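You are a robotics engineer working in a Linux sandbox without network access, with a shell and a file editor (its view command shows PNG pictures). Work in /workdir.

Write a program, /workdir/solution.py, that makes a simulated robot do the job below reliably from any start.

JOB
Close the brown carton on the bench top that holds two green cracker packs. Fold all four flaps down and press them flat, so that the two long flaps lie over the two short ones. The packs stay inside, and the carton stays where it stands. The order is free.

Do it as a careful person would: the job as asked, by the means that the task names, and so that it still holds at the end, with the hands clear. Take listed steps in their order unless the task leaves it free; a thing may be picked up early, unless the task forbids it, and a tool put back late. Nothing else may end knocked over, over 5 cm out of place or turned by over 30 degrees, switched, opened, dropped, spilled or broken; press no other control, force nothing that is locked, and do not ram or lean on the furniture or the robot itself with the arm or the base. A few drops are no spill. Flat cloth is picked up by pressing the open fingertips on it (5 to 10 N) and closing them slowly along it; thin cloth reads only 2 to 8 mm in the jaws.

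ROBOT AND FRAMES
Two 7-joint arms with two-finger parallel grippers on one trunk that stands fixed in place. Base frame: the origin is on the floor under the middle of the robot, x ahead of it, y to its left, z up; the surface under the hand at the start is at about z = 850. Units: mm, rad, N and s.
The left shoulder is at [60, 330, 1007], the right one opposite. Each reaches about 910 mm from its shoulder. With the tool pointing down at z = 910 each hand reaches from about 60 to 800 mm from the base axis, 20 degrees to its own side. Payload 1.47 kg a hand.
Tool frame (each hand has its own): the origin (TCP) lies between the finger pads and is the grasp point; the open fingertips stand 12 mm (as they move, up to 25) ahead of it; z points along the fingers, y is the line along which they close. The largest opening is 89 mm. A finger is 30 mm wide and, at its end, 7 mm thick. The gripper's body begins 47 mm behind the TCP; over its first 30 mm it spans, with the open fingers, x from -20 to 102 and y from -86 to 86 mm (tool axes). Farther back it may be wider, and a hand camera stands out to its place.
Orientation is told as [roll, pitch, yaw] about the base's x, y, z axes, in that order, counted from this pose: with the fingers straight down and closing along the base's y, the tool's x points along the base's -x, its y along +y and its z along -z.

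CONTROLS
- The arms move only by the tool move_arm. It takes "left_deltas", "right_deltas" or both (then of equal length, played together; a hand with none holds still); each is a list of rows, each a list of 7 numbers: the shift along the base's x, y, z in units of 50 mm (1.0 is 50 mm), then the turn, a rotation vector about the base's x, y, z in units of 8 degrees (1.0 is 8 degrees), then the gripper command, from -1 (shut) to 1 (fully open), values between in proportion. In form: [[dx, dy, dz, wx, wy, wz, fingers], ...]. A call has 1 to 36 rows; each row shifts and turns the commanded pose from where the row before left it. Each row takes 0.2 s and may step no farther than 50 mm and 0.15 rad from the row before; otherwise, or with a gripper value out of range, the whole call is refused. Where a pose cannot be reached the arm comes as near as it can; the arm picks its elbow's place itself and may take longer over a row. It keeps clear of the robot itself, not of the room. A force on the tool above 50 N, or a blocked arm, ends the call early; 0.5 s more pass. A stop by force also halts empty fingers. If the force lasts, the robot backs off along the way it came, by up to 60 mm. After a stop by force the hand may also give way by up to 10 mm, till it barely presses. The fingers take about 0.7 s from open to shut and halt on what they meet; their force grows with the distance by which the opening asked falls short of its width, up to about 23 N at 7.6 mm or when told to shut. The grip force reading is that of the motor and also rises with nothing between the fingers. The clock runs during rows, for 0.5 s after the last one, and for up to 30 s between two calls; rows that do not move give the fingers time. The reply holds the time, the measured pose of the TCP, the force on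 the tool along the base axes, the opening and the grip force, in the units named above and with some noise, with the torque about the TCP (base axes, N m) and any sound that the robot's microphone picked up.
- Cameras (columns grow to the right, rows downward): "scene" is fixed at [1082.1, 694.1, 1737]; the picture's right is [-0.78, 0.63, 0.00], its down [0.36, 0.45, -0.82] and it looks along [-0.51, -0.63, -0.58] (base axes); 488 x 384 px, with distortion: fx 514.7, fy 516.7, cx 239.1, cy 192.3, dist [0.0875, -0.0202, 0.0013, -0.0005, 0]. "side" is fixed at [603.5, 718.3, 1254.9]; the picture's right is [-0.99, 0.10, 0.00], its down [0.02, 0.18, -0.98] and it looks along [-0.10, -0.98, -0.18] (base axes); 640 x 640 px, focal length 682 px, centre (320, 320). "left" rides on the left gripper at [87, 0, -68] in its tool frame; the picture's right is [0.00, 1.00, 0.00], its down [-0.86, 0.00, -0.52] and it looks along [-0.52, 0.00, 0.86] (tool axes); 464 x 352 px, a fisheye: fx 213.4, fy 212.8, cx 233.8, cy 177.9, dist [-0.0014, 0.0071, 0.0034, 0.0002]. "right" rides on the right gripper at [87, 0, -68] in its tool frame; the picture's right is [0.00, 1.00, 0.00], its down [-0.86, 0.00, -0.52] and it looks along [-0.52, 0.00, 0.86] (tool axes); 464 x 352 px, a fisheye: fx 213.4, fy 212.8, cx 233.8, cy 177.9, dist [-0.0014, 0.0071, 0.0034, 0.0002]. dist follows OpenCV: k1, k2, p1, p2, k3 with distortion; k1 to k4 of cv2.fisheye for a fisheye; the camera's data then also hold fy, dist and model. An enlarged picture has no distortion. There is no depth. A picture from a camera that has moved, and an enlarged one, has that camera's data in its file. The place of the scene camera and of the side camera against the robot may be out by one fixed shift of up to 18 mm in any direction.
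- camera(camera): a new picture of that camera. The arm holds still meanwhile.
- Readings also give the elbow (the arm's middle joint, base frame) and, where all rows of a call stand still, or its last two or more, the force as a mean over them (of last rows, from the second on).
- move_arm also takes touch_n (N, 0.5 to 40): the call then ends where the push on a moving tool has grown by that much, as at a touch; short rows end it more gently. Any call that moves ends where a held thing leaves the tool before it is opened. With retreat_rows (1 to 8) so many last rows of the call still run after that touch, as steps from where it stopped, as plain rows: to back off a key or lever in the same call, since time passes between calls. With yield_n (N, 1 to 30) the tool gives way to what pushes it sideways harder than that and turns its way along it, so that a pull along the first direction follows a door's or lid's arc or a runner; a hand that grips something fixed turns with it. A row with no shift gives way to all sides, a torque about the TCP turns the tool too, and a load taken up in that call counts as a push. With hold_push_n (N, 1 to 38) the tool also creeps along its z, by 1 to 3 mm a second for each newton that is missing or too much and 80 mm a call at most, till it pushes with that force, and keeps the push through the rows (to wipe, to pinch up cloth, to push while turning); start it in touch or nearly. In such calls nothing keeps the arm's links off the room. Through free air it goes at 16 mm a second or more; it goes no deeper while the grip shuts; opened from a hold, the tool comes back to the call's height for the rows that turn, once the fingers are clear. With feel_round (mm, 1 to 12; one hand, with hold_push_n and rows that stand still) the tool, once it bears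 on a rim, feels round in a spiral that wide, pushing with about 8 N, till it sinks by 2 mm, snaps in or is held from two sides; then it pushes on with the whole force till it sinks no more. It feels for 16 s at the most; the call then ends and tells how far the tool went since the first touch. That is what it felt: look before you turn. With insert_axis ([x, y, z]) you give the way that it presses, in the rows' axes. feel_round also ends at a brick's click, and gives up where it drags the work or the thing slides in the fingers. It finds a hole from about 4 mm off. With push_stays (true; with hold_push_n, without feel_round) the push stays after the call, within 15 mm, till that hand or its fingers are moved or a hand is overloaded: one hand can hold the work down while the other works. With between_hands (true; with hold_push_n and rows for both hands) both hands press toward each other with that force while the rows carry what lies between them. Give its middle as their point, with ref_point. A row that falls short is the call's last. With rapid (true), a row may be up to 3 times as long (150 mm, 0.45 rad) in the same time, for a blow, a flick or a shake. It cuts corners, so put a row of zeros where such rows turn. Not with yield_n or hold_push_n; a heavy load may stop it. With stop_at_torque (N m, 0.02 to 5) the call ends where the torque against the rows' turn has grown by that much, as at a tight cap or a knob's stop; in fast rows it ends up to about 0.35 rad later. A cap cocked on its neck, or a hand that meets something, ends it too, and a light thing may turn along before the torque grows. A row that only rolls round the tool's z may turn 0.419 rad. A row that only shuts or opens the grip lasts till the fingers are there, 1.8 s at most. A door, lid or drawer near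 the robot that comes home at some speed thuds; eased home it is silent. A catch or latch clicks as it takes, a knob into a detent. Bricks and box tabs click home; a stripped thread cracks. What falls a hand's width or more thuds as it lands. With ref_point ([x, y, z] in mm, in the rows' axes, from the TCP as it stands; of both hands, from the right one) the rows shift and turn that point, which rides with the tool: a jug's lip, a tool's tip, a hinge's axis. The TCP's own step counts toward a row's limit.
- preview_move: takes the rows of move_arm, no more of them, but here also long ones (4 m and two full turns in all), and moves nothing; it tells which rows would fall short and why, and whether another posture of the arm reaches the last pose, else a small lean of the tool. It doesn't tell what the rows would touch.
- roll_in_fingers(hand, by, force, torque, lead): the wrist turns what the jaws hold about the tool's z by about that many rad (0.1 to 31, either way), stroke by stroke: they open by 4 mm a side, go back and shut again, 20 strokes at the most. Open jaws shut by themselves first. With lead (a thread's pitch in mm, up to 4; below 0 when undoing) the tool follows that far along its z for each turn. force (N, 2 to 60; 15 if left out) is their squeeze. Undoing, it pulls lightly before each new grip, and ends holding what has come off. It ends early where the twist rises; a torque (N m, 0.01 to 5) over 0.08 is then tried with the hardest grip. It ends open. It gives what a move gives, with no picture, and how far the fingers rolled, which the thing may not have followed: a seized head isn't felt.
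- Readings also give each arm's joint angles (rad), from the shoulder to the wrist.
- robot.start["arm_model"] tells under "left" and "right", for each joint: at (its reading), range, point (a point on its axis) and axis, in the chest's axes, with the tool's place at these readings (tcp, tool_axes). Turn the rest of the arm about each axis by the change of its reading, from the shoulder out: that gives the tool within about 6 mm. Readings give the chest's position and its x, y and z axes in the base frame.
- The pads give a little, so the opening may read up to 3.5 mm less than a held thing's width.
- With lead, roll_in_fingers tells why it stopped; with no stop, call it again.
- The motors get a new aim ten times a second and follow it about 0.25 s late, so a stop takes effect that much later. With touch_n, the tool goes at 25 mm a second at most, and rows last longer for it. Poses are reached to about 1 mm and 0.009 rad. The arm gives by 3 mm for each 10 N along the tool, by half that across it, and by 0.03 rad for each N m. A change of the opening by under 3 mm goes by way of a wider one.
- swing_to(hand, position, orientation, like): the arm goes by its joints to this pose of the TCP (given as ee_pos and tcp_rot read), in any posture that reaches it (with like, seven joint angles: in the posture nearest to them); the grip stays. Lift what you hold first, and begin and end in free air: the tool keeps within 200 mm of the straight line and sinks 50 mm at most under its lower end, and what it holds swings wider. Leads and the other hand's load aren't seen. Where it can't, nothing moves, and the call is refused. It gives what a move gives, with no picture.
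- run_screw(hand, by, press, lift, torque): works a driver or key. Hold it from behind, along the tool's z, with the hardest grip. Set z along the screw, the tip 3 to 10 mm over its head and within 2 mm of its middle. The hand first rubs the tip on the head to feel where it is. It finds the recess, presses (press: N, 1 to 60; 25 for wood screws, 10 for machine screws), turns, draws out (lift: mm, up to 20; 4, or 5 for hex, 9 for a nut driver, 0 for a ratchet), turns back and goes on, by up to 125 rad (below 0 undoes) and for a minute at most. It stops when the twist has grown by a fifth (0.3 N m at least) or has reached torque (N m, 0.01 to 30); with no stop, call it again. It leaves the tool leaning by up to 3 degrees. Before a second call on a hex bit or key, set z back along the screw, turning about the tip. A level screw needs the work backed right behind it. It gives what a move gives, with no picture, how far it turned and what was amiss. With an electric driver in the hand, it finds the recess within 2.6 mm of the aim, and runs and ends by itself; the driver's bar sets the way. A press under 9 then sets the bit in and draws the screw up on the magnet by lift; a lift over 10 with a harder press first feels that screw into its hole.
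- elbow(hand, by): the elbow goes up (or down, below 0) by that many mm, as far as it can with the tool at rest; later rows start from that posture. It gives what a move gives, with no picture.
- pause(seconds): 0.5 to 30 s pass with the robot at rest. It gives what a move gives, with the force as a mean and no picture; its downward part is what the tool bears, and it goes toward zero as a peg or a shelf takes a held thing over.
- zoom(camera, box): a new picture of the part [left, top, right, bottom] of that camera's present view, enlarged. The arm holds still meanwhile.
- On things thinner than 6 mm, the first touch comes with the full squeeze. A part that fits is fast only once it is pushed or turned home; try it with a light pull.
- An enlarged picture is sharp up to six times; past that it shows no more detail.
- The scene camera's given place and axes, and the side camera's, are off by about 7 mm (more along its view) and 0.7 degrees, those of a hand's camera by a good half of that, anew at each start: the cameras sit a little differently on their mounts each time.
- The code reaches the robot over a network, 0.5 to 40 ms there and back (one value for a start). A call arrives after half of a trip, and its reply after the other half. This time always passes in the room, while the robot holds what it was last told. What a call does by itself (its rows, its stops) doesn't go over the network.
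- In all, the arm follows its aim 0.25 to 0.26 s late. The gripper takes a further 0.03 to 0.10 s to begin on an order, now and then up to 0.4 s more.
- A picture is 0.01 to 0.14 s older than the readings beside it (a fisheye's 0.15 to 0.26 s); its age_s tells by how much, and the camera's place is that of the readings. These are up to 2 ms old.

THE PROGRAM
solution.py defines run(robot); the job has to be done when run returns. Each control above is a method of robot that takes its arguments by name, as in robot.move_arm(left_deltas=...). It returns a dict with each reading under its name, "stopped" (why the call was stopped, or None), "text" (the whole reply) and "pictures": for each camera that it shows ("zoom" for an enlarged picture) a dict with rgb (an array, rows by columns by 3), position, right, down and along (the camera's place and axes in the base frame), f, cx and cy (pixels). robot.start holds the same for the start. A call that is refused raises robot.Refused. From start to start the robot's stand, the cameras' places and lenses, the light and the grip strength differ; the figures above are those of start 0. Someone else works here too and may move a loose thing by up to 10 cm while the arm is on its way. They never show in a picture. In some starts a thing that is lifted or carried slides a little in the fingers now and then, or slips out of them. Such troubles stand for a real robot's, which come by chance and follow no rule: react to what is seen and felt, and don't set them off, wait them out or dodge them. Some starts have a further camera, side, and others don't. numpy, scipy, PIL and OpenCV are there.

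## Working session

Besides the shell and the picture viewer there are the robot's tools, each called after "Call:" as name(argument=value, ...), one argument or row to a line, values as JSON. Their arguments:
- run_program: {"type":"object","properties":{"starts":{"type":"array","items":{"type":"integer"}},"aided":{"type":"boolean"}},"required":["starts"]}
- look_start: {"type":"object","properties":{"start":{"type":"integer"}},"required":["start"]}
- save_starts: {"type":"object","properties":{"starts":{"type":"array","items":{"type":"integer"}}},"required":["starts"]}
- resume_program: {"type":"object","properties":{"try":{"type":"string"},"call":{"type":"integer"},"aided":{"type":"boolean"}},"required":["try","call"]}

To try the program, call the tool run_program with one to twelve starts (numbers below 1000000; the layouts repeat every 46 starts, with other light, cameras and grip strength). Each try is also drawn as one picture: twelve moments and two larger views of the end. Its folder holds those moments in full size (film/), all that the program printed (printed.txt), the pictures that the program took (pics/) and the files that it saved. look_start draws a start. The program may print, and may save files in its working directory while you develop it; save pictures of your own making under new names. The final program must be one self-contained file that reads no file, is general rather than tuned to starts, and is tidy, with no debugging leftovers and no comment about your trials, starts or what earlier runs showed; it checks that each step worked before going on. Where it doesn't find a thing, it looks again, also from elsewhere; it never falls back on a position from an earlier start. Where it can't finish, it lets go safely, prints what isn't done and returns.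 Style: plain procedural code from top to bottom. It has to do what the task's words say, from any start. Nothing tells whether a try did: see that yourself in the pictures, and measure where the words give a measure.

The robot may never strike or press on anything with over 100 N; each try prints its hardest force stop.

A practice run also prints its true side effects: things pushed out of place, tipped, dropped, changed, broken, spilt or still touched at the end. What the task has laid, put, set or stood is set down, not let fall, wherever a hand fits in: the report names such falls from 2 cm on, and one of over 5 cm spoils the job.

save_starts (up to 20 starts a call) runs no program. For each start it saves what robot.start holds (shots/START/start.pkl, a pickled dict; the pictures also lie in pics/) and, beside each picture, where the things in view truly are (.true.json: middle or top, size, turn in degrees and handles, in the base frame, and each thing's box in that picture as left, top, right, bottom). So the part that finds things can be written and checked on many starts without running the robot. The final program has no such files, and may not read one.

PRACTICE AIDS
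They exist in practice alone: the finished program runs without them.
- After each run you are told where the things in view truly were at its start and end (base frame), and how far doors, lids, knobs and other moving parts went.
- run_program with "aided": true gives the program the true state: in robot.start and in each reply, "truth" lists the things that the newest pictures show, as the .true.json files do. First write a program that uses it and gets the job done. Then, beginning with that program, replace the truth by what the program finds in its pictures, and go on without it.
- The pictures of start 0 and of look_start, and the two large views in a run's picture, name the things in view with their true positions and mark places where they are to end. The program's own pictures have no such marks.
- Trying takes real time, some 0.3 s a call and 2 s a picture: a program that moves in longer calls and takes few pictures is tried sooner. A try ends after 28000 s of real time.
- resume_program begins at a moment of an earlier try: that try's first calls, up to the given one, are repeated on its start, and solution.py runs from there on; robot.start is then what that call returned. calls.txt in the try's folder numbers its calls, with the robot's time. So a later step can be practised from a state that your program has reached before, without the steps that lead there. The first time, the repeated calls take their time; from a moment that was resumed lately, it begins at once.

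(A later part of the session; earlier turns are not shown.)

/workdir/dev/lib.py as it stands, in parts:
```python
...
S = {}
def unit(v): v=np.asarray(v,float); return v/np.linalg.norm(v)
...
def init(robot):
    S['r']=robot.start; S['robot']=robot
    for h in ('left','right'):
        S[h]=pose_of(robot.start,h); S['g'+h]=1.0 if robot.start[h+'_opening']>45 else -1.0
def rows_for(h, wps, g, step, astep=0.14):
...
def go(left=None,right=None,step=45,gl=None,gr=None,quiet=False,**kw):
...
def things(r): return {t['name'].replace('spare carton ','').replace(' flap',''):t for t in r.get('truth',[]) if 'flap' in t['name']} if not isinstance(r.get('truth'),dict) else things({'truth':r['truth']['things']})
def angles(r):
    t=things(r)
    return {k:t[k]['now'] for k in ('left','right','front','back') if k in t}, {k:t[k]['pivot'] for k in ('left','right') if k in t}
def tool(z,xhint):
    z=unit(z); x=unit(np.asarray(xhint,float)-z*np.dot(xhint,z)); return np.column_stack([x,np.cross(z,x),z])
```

View /workdir/dev/m1.png

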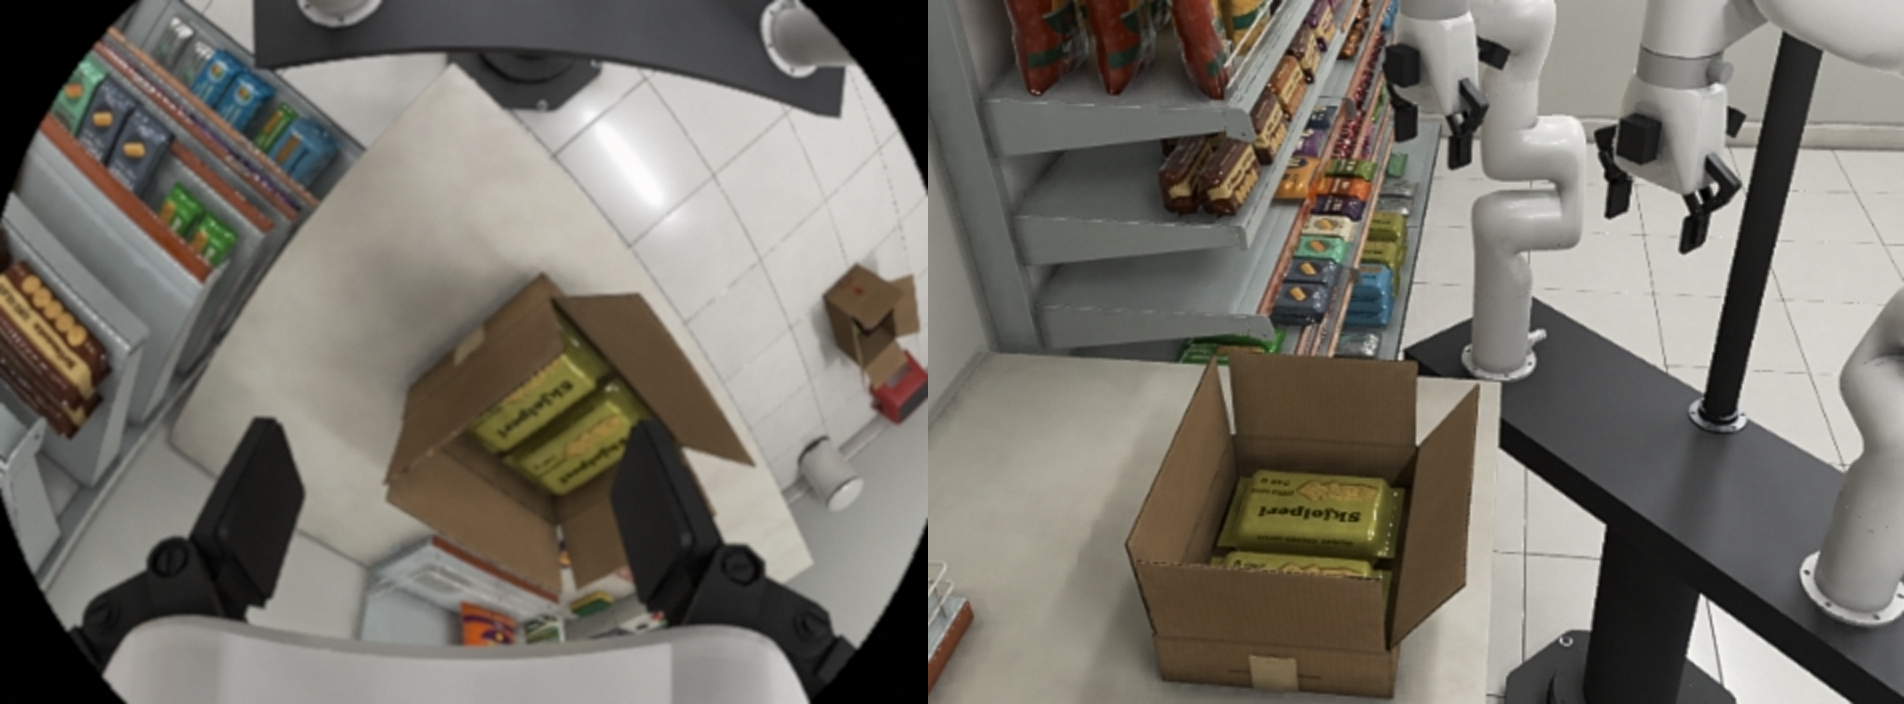

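```bash
cd /workdir; cat > dev/cam.py <<'E'
import numpy as np, cv2, pickle, json
def project(cam, P):
    d=np.asarray(P,float)-cam['position']
    x,y,z=d@cam['right'],d@cam['down'],d@cam['along']
    k=cam.get('dist')
    if cam.get('model')=='fisheye':
        r=np.hypot(x,y)+1e-9; t=np.arctan2(r,z); t2=t*t
        s=t*(1+t2*(k[0]+t2*(k[1]+t2*(k[2]+t2*k[3]))))/r
        a,b=x*s,y*s
    else:
        a,b=x/z,y/z
        if k is not None:
            r2=a*a+b*b; s=1+r2*(k[0]+r2*(k[1]+r2*k[4]))
            a,b=a*s+2*k[2]*a*b+k[3]*(r2+2*a*a),b*s+k[2]*(r2+2*b*b)+2*k[3]*a*b
    return np.stack([cam['cx']+cam['f']*a,cam['cy']+cam.get('fy',cam['f'])*b],-1)
def tri(obs,x0=(500,0,900)):
    from scipy.optimize import least_squares
    r=least_squares(lambda p:np.concatenate([project(c,p)-np.array(u) for c,u in obs]),x0); return r.x.round(),np.abs(r.fun).max().round(1)
def onz(c,u,z):
    from scipy.optimize import least_squares
    r=least_squares(lambda p:project(c,[p[0],p[1],z])-np.array(u),(500,0)); return r.x.round()
def start(s): return pickle.load(open(f'/workdir/shots/{s}/start.pkl','rb'))
E
cd dev; python3 - <<'E'
from cam import *
p=start(0)['pictures']
print(tri([(p['right'],(20,211)),(p['scene'],(155,56)),(p['side'],(353,214))]))
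print(tri([(p['right'],(72.5,167.5)),(p['scene'],(158.5,114)),(p['side'],(348,308))]))
print('bench corner',onz(p['right'],(226,31),850),onz(p['right'],(84,217),850),onz(p['right'],(406,283),850),onz(p['scene'],(286,190),850),onz(p['scene'],(30,176),850))
print('rack',onz(p['right'],(217,271),900),onz(p['right'],(277,302),900),onz(p['scene'],(21,302),900), tri([(p['right'],(277,302)),(p['scene'],(21,302))]))
E
```

```text
(array([ 414., -481., 1209.]), np.float64(9.9))
(array([ 424., -481., 1052.]), np.float64(5.7))
bench corner [ 197. -184.] [ 737. -732.] [1403. 1007.] [ 175. -200.] [ 737. -753.]
rack [ 925. -227.] [1209.   34.] [ 953. -205.] (array([ 972.,  -42., 1040.]), np.float64(8.1))
```

```bash
cd /workdir; cat > dev/e2.py <<'E'
SH={'left':np.array([60,330,1007.]),'right':np.array([60,-330,1007.])}
def reach(h,p,R):
    z=R[:,2]; w=p-z*247; d=w-SH[h]; e=unit(d-z*(d@z)); return np.linalg.norm(d-76*e)
def show(h):
    r=S['r']; print('     ',h,'elbow',r[h+'_elbow'],r[h+'_joint angles'])
def fold(robot,h,name,xh,lean):
    T=things(S['r']); c=(np.array(T['left']['pivot'])+T['right']['pivot'])/2
    P=np.array(T[name]['pivot']); n=c-P; n[2]=0; n=unit(n); a0=-T[name]['now']
    w=15 if abs(n@xh)>.5 else 7
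    def pose(a,up=0):
        a=np.radians(a)
        if a<0: s,z=122*np.sin(a)-w-2,122*np.cos(a)-30
        else: s,z=92*np.sin(a)-w-2*np.cos(a),92*np.cos(a)+2*np.sin(a)
        tip=P+n*s+Z*(z+up)
        for th in range(0,46,1):
            zt=-Z*np.cos(np.radians(th))+lean*np.sin(np.radians(th)); R=tool(zt,xh); p=tip-25*zt
            if reach(h,p,R)<622: break
        return p,R
    p,R=pose(a0); p=p-n*25
    ph,Rh=pose(a0,80); ph=ph-n*25
    print('==',name,'tilt',np.degrees(np.arccos(-Rh[2,2])),np.degrees(np.arccos(-R[2,2])))
    rows,_=rows_for(h,[(ph,Rh),(p,R)],-1,200,1)
    pv=robot.preview_move(**{h+'_deltas':[[float(x) for x in r] for r in rows]}); print({k:v for k,v in pv.items() if k!='truth'})
    S['g'+h]=-1
    go(**{h:[(ph,Rh)]}); show(h)
    robot.camera(camera=h)
    go(**{h:[(p,R)]},step=20,touch_n=4); show(h)
    robot.camera(camera=h)
    go(**{h:[pose(a) for a in np.linspace(a0,80,14)]},step=25,touch_n=4); show(h)
    go(**{h:[pose(90,-12)]},step=4,touch_n=6); show(h)
    r=robot.pause(seconds=1); print(r[h+'_wrist_force'],r[h+'_ee_pos'],angles(r))
    go(**{h:[pose(90,170)]},step=30); show(h)
    robot.camera(camera=h)
def run(robot):
    init(robot)
    home={h:S[h] for h in SH}
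    u=unit([1,1,0]); v=unit([-1,1,0])
    fold(robot,'right','right',v,u)
    go(right=[home['right']]); show('right')
    fold(robot,'left','left',-u,-v)
    go(left=[home['left']]); show('left')
    fold(robot,'right','back',v,u)
    go(right=[home['right']]); show('right')
    fold(robot,'left','front',-u,-v)
    go(left=[home['left']]); show('left')
    print(angles(robot.pause(seconds=20)))
E
cat dev/lib.py dev/e2.py > solution.py
```

```text
(no output)
```

Call:
run_program(
  starts=[1],
  aided=true,
)

```text
start 1: the program ran to its end; ended at 107 s after 45 calls; force stops 0; side effects: none; picture: runs/005_start1/film.png
truly, at the start (base frame, mm): spare carton left flap middle [769.0, 146.0, 983.0], turned to 7.0 degrees (shut -90.0, open 60.0); spare carton right flap middle [530.0, -92.0, 983.0], turned to 5.0 degrees (shut -90.0, open 60.0); spare carton front flap middle [538.0, 137.0, 977.0], turned to 35.2 degrees (shut -90.0, open 60.0); spare carton back flap middle [738.0, -63.0, 988.0], turned to 4.0 degrees (shut -90.0, open 60.0); cracker pack middle [601.0, -21.0, 881.0], turned -45.0 degrees; cookie pack middle [393.0, -510.0, 1092.0], turned -138.0 degrees
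truly, at the end (base frame, mm): spare carton left flap middle [720.0, 98.0, 922.0], turned to -90.0 degrees (shut -90.0, open 60.0); spare carton right flap middle [577.0, -45.0, 922.0], turned to -90.0 degrees (shut -90.0, open 60.0); spare carton front flap middle [605.0, 70.0, 927.0], turned to -90.0 degrees (shut -90.0, open 60.0); spare carton back flap middle [692.0, -17.0, 927.0], turned to -90.0 degrees (shut -90.0, open 60.0); cracker pack middle [601.0, -21.0, 881.0], turned -45.0 degrees; cookie pack middle [393.0, -510.0, 1092.0], turned -138.0 degrees
truly, parts that move: spare carton left flap turns from -90 (shut) to 60 (open) degrees: 7 at the start, -90 to 7 on the way, -90 at the end; spare carton right flap turns from -90 (shut) to 60 (open) degrees: 5 at the start, -90 to 5 on the way, -90 at the end; spare carton front flap turns from -90 (shut) to 60 (open) degrees: 35.2 at the start, -90 to 35.8 on the way, -90 at the end; spare carton back flap turns from -90 (shut) to 60 (open) degrees: 4 at the start, -90 to 4.1 on the way, -90 at the end
-0.232, -0.227, 1.578, -0.058, 1.791, -2.478]
== front tilt 0.0 0.0
{'stopped': None, 'text': 'every row is in reach', 'every row is in reach': '', 'pictures': {}}
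  left t 65.2 pos [ 486.6  186.2 1098. ] err [-2.3 -1.7 -2.9] F [-0.4, -0.1, 0.4] 
     flaps ({'left': -90.0, 'right': -90.0, 'front': 35.8, 'back': -90.0}, {'left': [763.0, 141.0, 922.0], 'right': [534.0, -88.0, 922.0]})
      left elbow [96.2, 344.0, 1302.2] [1.185, -0.126, -0.801, 1.758, -0.082, 1.478, -1.962]
  left t 69.0 pos [ 487.5  185.9 1018.8] err [-1.4 -2.  -2.1] F [0.3, 0.0, 0.6] 
     flaps ({'left': -90.0, 'right': -90.0, 'front': 35.8, 'back': -90.0}, {'left': [763.0, 141.0, 922.0], 'right': [534.0, -88.0, 922.0]})
      left elbow [95.3, 343.2, 1303.6] [1.155, -0.124, -0.794, 1.984, -0.086, 1.25, -1.963]
  left t 78.7 pos [620.9  51.2 968.1] err [-0.6 -2.6 -1.8] F [-0.7, -0.3, 0.3] 
     flaps ({'left': -90.0, 'right': -90.0, 'front': -81.0, 'back': -90.0}, {'left': [763.0, 141.0, 922.0], 'right': [534.0, -88.0, 922.0]})
      left elbow [215.0, 178.8, 1212.1] [0.934, 0.675, -0.742, 1.248, 0.452, 1.386, -2.135]
  left t 80.5 pos [621.   50.9 953.2] err [-1.8 -1.6 11.2] F [0.1, 0.1, 0.6] stopped in row 6 (left hand): the force on the tool changed by as much as was asked; the commanded pose now lies on the row's line, as far along as the tool got
     flaps ({'left': -90.0, 'right': -90.0, 'front': -90.0, 'back': -90.0}, {'left': [763.0, 141.0, 922.0], 'right': [534.0, -88.0, 922.0]})
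      left elbow [215.5, 177.7, 1209.5] [0.935, 0.679, -0.726, 1.283, 0.45, 1.346, -2.138]
[0.1, -0.7, 0.3] [621.0, 50.9, 953.2] ({'left': -90.0, 'right': -90.0, 'front': -90.0, 'back': -90.0}, {'left': [763.0, 141.0, 922.0], 'right': [534.0, -88.0, 922.0]})
  left t 84.0 pos [ 620.7   56.4 1124. ] err [0.7 1.1 0.3] F [0.0, 0.9, -0.1] 
     flaps ({'left': -90.0, 'right': -90.0, 'front': -90.0, 'back': -90.0}, {'left': [763.0, 141.0, 922.0], 'right': [534.0, -88.0, 922.0]})
      left elbow [210.9, 211.6, 1233.5] [0.853, 0.564, -0.744, 0.972, 0.45, 1.592, -2.096]
  left t 86.2 pos [ 336.4  202.7 1241.4] err [ 1.1  0.6 -1.5] F [0.9, -0.3, -0.5] 
     flaps ({'left': -90.0, 'right': -90.0, 'front': -90.0, 'back': -90.0}, {'left': [763.0, 141.0, 922.0], 'right': [534.0, -88.0, 922.0]})
      left elbow [52.0, 432.5, 1287.5] [1.26, -0.497, -0.482, 1.613, -0.25, 1.963, -2.405]
({'left': -90.0, 'right': -90.0, 'front': -90.0, 'back': -90.0}, {'left': [763.0, 141.0, 922.0], 'right': [534.0, -88.0, 922.0]})
```

```bash
cd /workdir; sed -e 's/; the commanded pose now.*//' -e "s/, {'left': \[.*//" runs/005_start1/printed.txt | head -62; ls runs/005_start1/pics | grep png | tr '\n' ' '
```

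```text
== right tilt 0.0 0.0
{'stopped': None, 'text': 'every row is in reach', 'every row is in reach': '', 'pictures': {}}
  right t 1.8 pos [ 503.  -120.7 1119.8] err [ 0.6 -1.1  1.3] F [0.7, -0.4, 0.4] 
     flaps ({'left': 7.0, 'right': 5.0, 'front': 35.2, 'back': 4.0}
      right elbow [124.0, -296.7, 1297.1] [0.721, 0.066, -0.293, 1.527, 0.017, 1.555, -1.929]
  right t 5.6 pos [ 503.2 -121.4 1039.8] err [ 0.8 -1.8  1.3] F [-0.2, 0.7, -0.6] 
     flaps ({'left': 7.0, 'right': 5.0, 'front': 35.2, 'back': 4.0}
      right elbow [113.9, -299.4, 1298.2] [0.712, 0.038, -0.278, 1.787, 0.009, 1.318, -1.925]
  right t 12.8 pos [592.5 -29.3 963.2] err [-0.4 -0.2 -1.7] F [1.1, -0.1, -0.1] 
     flaps ({'left': 7.0, 'right': -80.5, 'front': 35.3, 'back': 4.0}
      right elbow [210.8, -216.5, 1236.1] [0.709, 0.511, -0.265, 1.375, 0.133, 1.274, -1.922]
  right t 14.6 pos [593.3 -28.2 948.3] err [-0.8 -0.3 11.3] F [-1.0, 0.1, 1.5] stopped in row 7 (right hand): the force on the tool changed by as much as was asked
     flaps ({'left': 7.0, 'right': -90.0, 'front': 35.4, 'back': 4.0}
      right elbow [215.8, -218.4, 1234.4] [0.705, 0.524, -0.257, 1.4, 0.133, 1.237, -1.92]
[-0.4, 0.0, -0.1] [593.5, -28.2, 948.3] ({'left': 7.0, 'right': -90.0, 'front': 35.4, 'back': 4.0}
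  right t 18.7 pos [ 593.3  -29.9 1118.6] err [ 1.  -0.2 -0.3] F [-0.1, -0.8, -0.2] 
     flaps ({'left': 7.0, 'right': -90.0, 'front': 35.4, 'back': 4.0}
      right elbow [209.5, -233.9, 1246.0] [0.639, 0.464, -0.223, 1.019, 0.136, 1.562, -1.906]
  right t 20.4 pos [ 373.7 -114.8 1203.6] err [-0.9 -0.7 -2.4] F [0.2, 1.0, 0.1] 
     flaps ({'left': 7.0, 'right': -90.0, 'front': 35.4, 'back': 4.0}
      right elbow [52.4, -347.8, 1305.6] [0.789, -0.236, -0.152, 1.599, -0.033, 1.772, -2.503]
== left tilt 34.0 25.000000000000004
{'stopped': None, 'text': 'every row is in reach', 'every row is in reach': '', 'pictures': {}}
  left t 23.3 pos [ 791.4  191.  1113.8] err [-1.9 -0.1 -0. ] F [0.4, -0.5, -0.2] 
     flaps ({'left': 7.0, 'right': -90.0, 'front': 35.4, 'back': 4.0}
      left elbow [285.6, 271.5, 1190.3] [0.391, 0.777, -0.712, 0.81, 0.946, 1.307, -2.499]
  left t 27.0 pos [ 795.6  189.2 1037. ] err [-0.1  0.5  1.3] F [1.5, 0.4, 0.6] 
     flaps ({'left': 7.0, 'right': -90.0, 'front': 35.4, 'back': 4.0}
      left elbow [306.3, 269.7, 1160.1] [0.38, 0.897, -0.695, 0.754, 0.866, 1.333, -2.463]
  left t 34.4 pos [707.1  90.4 965.2] err [-0.5  0.5  0.4] F [-0.4, 0.1, 0.0] 
     flaps ({'left': -79.8, 'right': -90.0, 'front': 35.5, 'back': 4.0}
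      left elbow [271.0, 187.3, 1163.6] [0.75, 0.892, -0.855, 0.974, 0.712, 1.414, -2.286]
  left t 36.3 pos [706.7  89.2 948.6] err [-0.3  1.1 11.7] F [-0.4, 0.6, 1.4] stopped in row 7 (left hand): the force on the tool changed by as much as was asked
     flaps ({'left': -90.0, 'right': -90.0, 'front': 35.6, 'back': 4.0}
      left elbow [270.5, 186.3, 1159.4] [0.752, 0.915, -0.843, 0.974, 0.696, 1.401, -2.279]
[-0.2, 0.5, 1.0] [706.6, 88.9, 948.6] ({'left': -90.0, 'right': -90.0, 'front': 35.6, 'back': 4.0}
  left t 39.6 pos [ 702.6   92.  1115.7] err [ 0.4 -0.9 -1.6] F [0.6, -0.3, -0.4] 
     flaps ({'left': -90.0, 'right': -90.0, 'front': 35.6, 'back': 4.1}
      left elbow [242.1, 215.6, 1214.2] [0.74, 0.674, -0.86, 0.944, 0.733, 1.431, -2.285]
  left t 41.9 pos [ 334.2  200.5 1240.6] err [-1.1 -1.6 -2.3] F [-0.6, -0.5, 0.2] 
     flaps ({'left': -90.0, 'right': -90.0, 'front': 35.6, 'back': 4.1}
      left elbow [61.2, 440.4, 1286.0] [1.354, -0.52, -0.525, 1.611, -0.272, 1.979, -2.363]
== back tilt 30.999999999999993 22.999999999999993
{'stopped': None, 'text': 'every row is in reach', 'every row is in reach': '', 'pictures': {}}
  right t 44.3 pos [ 761.5 -105.9 1119.2] err [-0.3 -0.9 -0.9] F [-0.6, 0.5, 1.4] 
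     flaps ({'left': -90.0, 'right': -90.0, 'front': 35.6, 'back': 4.1}
      right elbow [267.1, -263.8, 1207.5] [0.379, 0.656, -0.29, 0.888, 0.508, 1.18, -2.258]
  right t 48.8 pos [ 762.2 -103.8 1042.5] err [-1.8 -1.   0.8] F [0.0, 0.2, 0.1] 
     flaps ({'left': -90.0, 'right': -90.0, 'front': 35.6, 'back': 4.1}
      right elbow [278.4, -247.9, 1188.4] [0.431, 0.744, -0.347, 0.915, 0.482, 1.187, -2.251]
  right t 55.8 pos [679.  -10.2 968.1] err [-0.3 -1.  -1.6] F [-0.5, -0.1, -0.8] 
     flaps ({'left': -90.0, 'right': -90.0, 'front': 35.7, 'back': -81.0}
      right elbow [263.0, -200.7, 1180.9] [0.653, 0.771, -0.351, 0.997, 0.305, 1.281, -2.011]
  right t 57.7 pos [678.9  -8.8 953.1] err [ 0.5 -1.1 11.3] F [0.1, 0.7, 0.2] stopped in row 7 (right hand): the force on the tool changed by as much as was asked
     flaps ({'left': -90.0, 'right': -90.0, 'front': 35.8, 'back': -90.0}
      right elbow [261.8, -194.5, 1179.8] [0.686, 0.789, -0.401, 1.018, 0.34, 1.262, -2.028]
[0.3, -0.2, 0.0] [678.1, -9.7, 953.5] ({'left': -90.0, 'right': -90.0, 'front': 35.8, 'back': -90.0}
  right t 61.1 pos [ 674.3  -12.5 1121.7] err [ 0.4 -0.3 -0.5] F [-0.7, 0.5, -0.1] 
     flaps ({'left': -90.0, 'right': -90.0, 'front': 35.8, 'back': -90.0}
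      right elbow [234.9, -226.0, 1231.4] [0.641, 0.565, -0.36, 0.967, 0.356, 1.299, -2.023]
  right t 63.3 pos [ 372.3 -114.3 1206.9] err [-2.3 -0.2  0.9] F [-0.6, 0.5, -0.3] 
     flaps ({'left': -90.0, 'right': -90.0, 'front': 35.8, 'back': -90.0}
000_left.png 000_right.png 000_scene.png 000_side.png 003_right.png 006_right.png 013_right.png 017_left.png 020_left.png 027_left.png 031_right.png 034_right.png 041_right.png 045_left.png 048_left.png 055_left.png 
```

View /workdir/runs/005_start1/film.png

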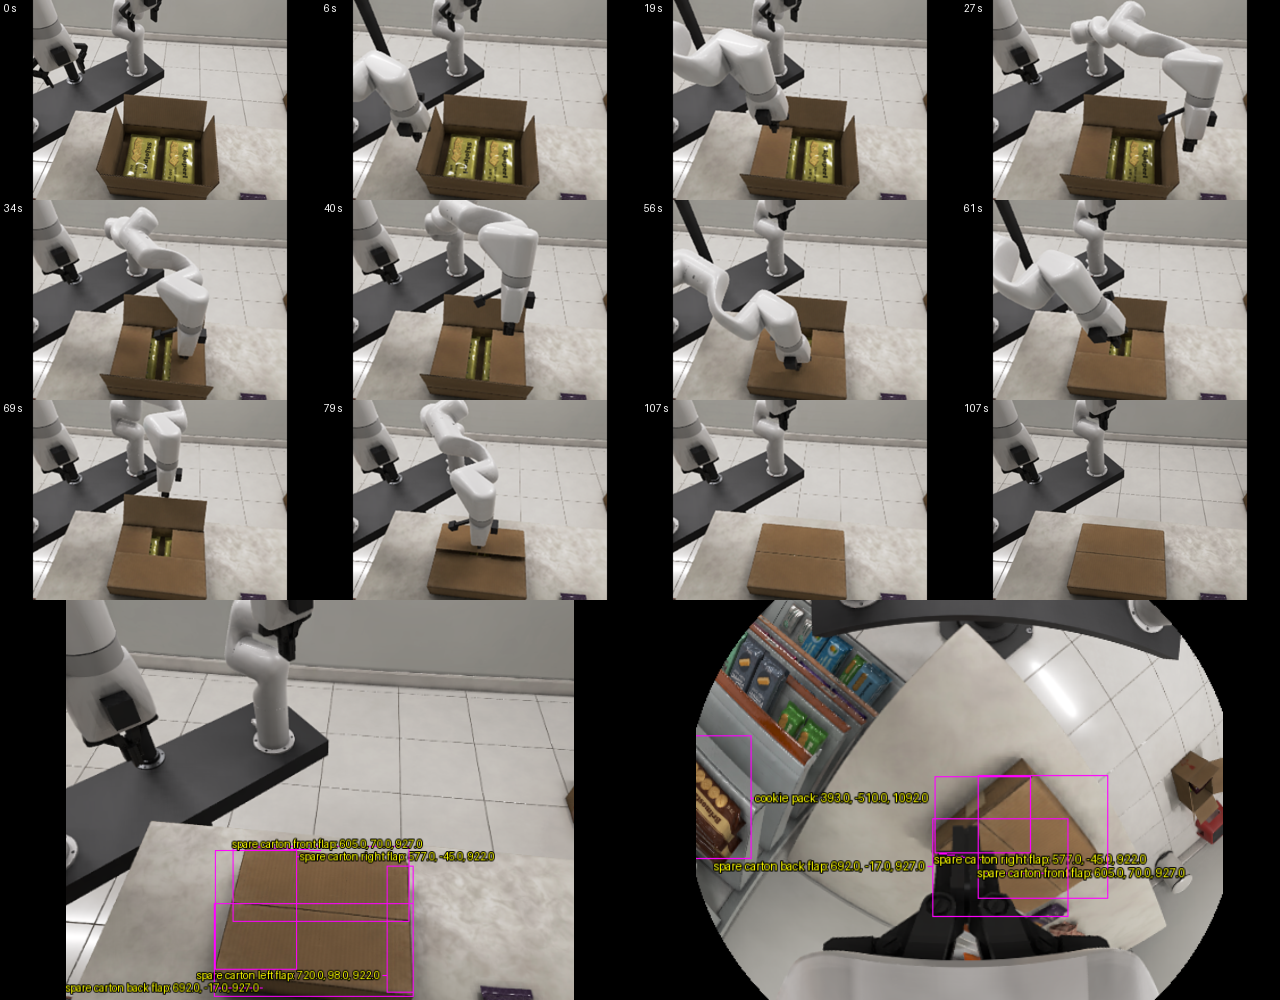

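```bash
cd /workdir; cat > dev/mf.py <<'E'
import sys,cv2,numpy as np,os
out=sys.argv[1]; n=int(sys.argv[2]); ims=[]
for f in sys.argv[3:]:
    im=cv2.imread(f); im=cv2.resize(im,(464,352),interpolation=cv2.INTER_AREA); cv2.putText(im,os.path.basename(f)[:-4],(5,20),0,0.6,(0,0,255),2); ims.append(im)
while len(ims)%n: ims.append(ims[0]*0)
cv2.imwrite(out,np.vstack([np.hstack(ims[i:i+n]) for i in range(0,len(ims),n)]))
E
python3 dev/mf.py dev/m1.png 3 $(ls runs/005_start1/pics/*.png | grep -v 000_)
```

```text
(no output)
```

View /workdir/dev/m1.png

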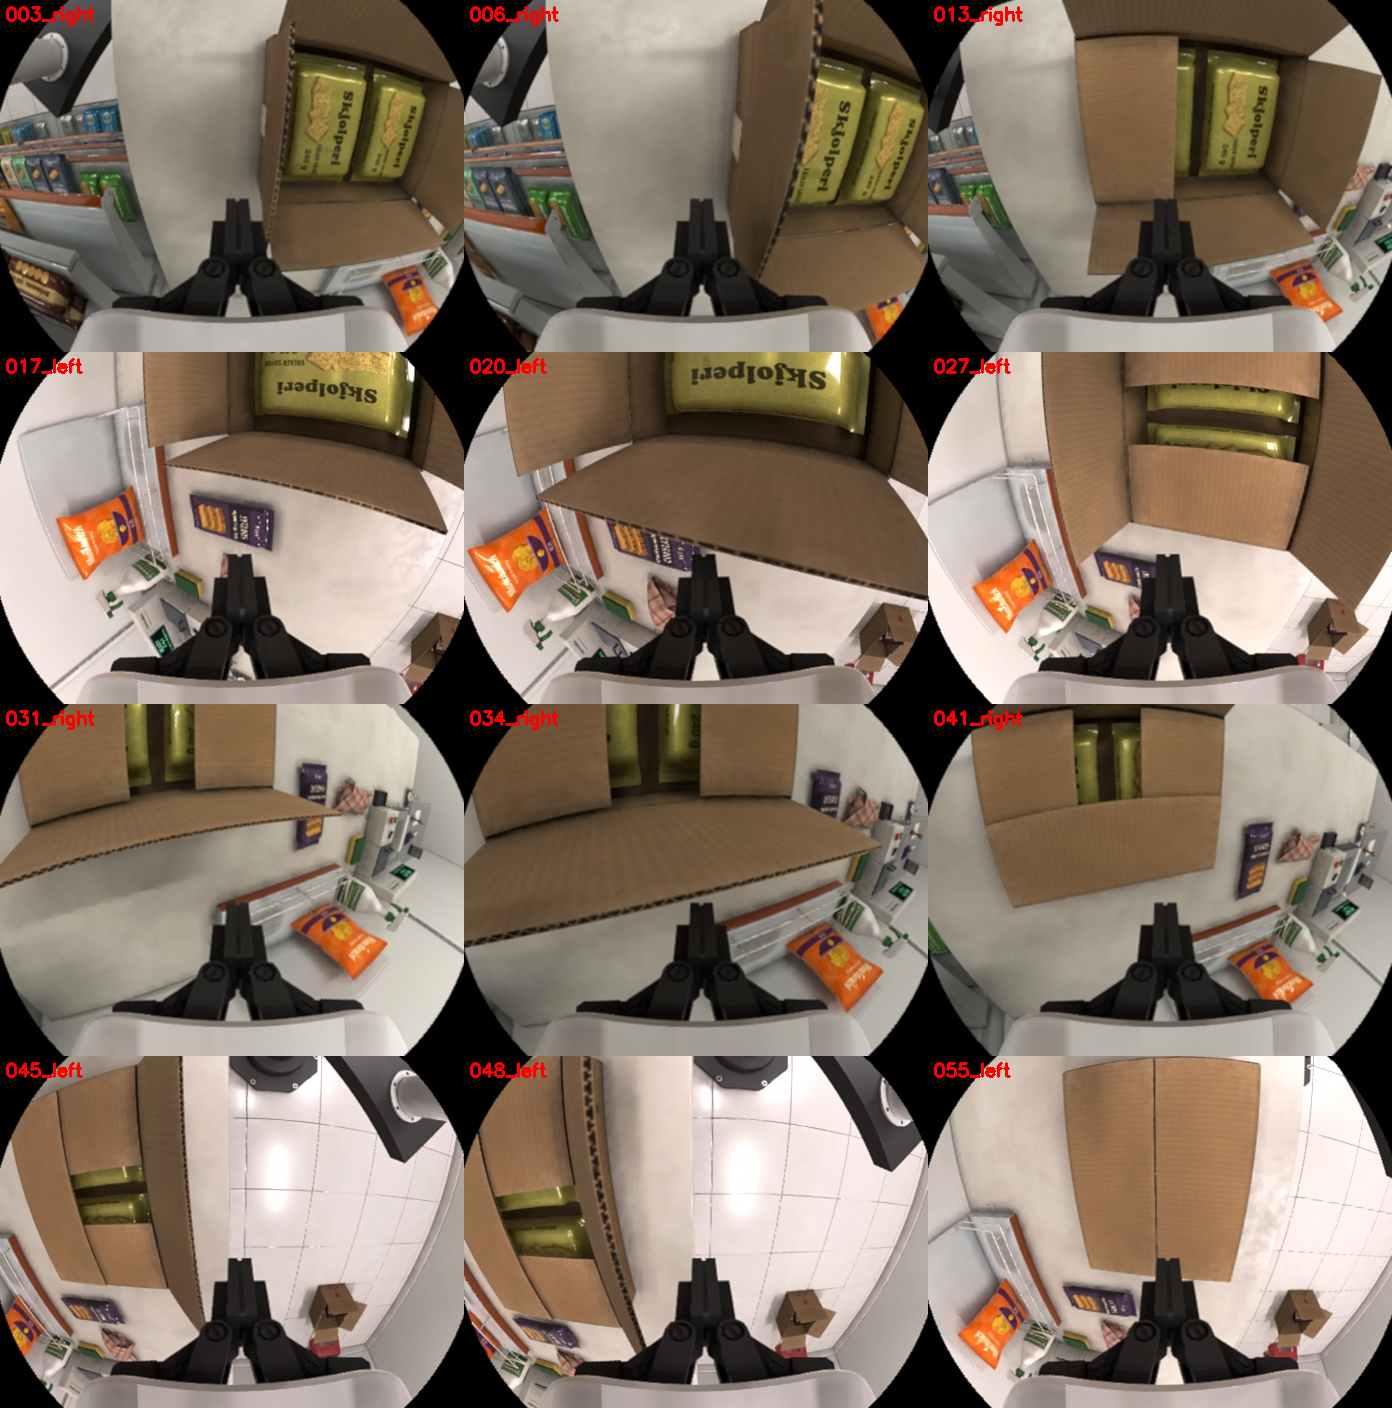

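```bash
cd /workdir/dev; cat > col.py <<'E'
from cam import *
def chroma(rgb):
    im=cv2.GaussianBlur(rgb.astype(np.float32),(0,0),0.8)+4
    lg=np.log(im); a=lg[...,0]-lg[...,1]; b=lg[...,1]-lg[...,2]; v=im.max(2)
    pale=(v>np.percentile(v,50))&(np.abs(a)<.2)&(np.abs(b)<.25)
    return a-np.median(a[pale]),b-np.median(b[pale]),v/np.median(v[pale])
if __name__=='__main__':
    import matplotlib; 
E
python3 -c "import matplotlib; print(matplotlib.__version__)"; python3 - <<'E'
from col import *
H={k:np.zeros((200,200)) for k in ('in','ring')}
rows=[]
for s in range(60):
    d=start(s); T={}
    import glob
    for f in glob.glob(f'../shots/{s}/pics/*.true.json'):
        for t in json.load(open(f))['things']: T[t['name']]=t
    pts=[]
    for n,h in (('left',122),('right',122),('front',162),('back',162)):
        t=T[f'spare carton {n} flap']; P=np.array(t['pivot']); ax=np.array(t['axis']); e=2*(np.array(t['centre'])-P)
        for sg in np.linspace(-1,1,9): pts+=[P+sg*h*ax,P+sg*h*ax+e,np.r_[(P+sg*h*ax)[:2],850]]
    for c,p in d['pictures'].items():
        uv=project(p,np.array(pts)); m=np.zeros(p['rgb'].shape[:2],np.uint8); cv2.fillConvexPoly(m,cv2.convexHull(uv.astype(np.int32)),1)
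        a,b,v=chroma(p['rgb'])
        i=(cv2.erode(m,np.ones((21,21)))>0)&(v>.12); r=(cv2.dilate(m,np.ones((61,61)))>0)&(cv2.dilate(m,np.ones((15,15)))==0)&(v>.12)
        for k,mm in (('in',i),('ring',r)):
            H[k]+=np.histogram2d(b[mm],a[mm],200,[[-.5,1.5],[-.5,1.5]])[0]
        br=i&(a>.12)&(b>.12)&(b<.6); gr=i&(a<.1)&(b>.5)
        rows.append([np.median(a[br]),np.median(b[br]),np.percentile(v[br],5),np.median(a[gr]) if gr.any() else np.nan,np.median(b[gr]) if gr.any() else np.nan])
print(np.nanpercentile(rows,[0,5,50,95,100],axis=0).round(2))
out=[]
for k in H:
    im=cv2.applyColorMap((np.log1p(H[k])/np.log1p(H[k].max())*255).astype(np.uint8),cv2.COLORMAP_JET); im=cv2.resize(im,None,fx=3,fy=3,interpolation=0)
    for t in np.arange(-.5,1.5,.25):
        q=int((t+.5)*300); cv2.line(im,(q,0),(q,600),(255,255,255),1); cv2.line(im,(0,q),(600,q),(255,255,255),1); cv2.putText(im,'%.2f'%t,(q+2,12),0,.4,(255,255,255)); cv2.putText(im,'%.2f'%t,(2,q+12),0,.4,(255,255,255))
    out.append(im)
cv2.imwrite('m1.png',np.hstack(out))
E
```

```text
[[0.19 0.28 0.16 0.02 0.51]
 [0.19 0.29 0.19 0.04 0.63]
 [0.2  0.31 0.31 0.05 0.67]
 [0.22 0.33 0.4  0.07 0.7 ]
 [0.23 0.35 0.42 0.1  0.73]]Traceback (most recent call last):
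  File "<string>", line 1, in <module>
    import matplotlib; print(matplotlib.__version__)
    ^^^^^^^^^^^^^^^^^
ModuleNotFoundError: No module named 'matplotlib'
```

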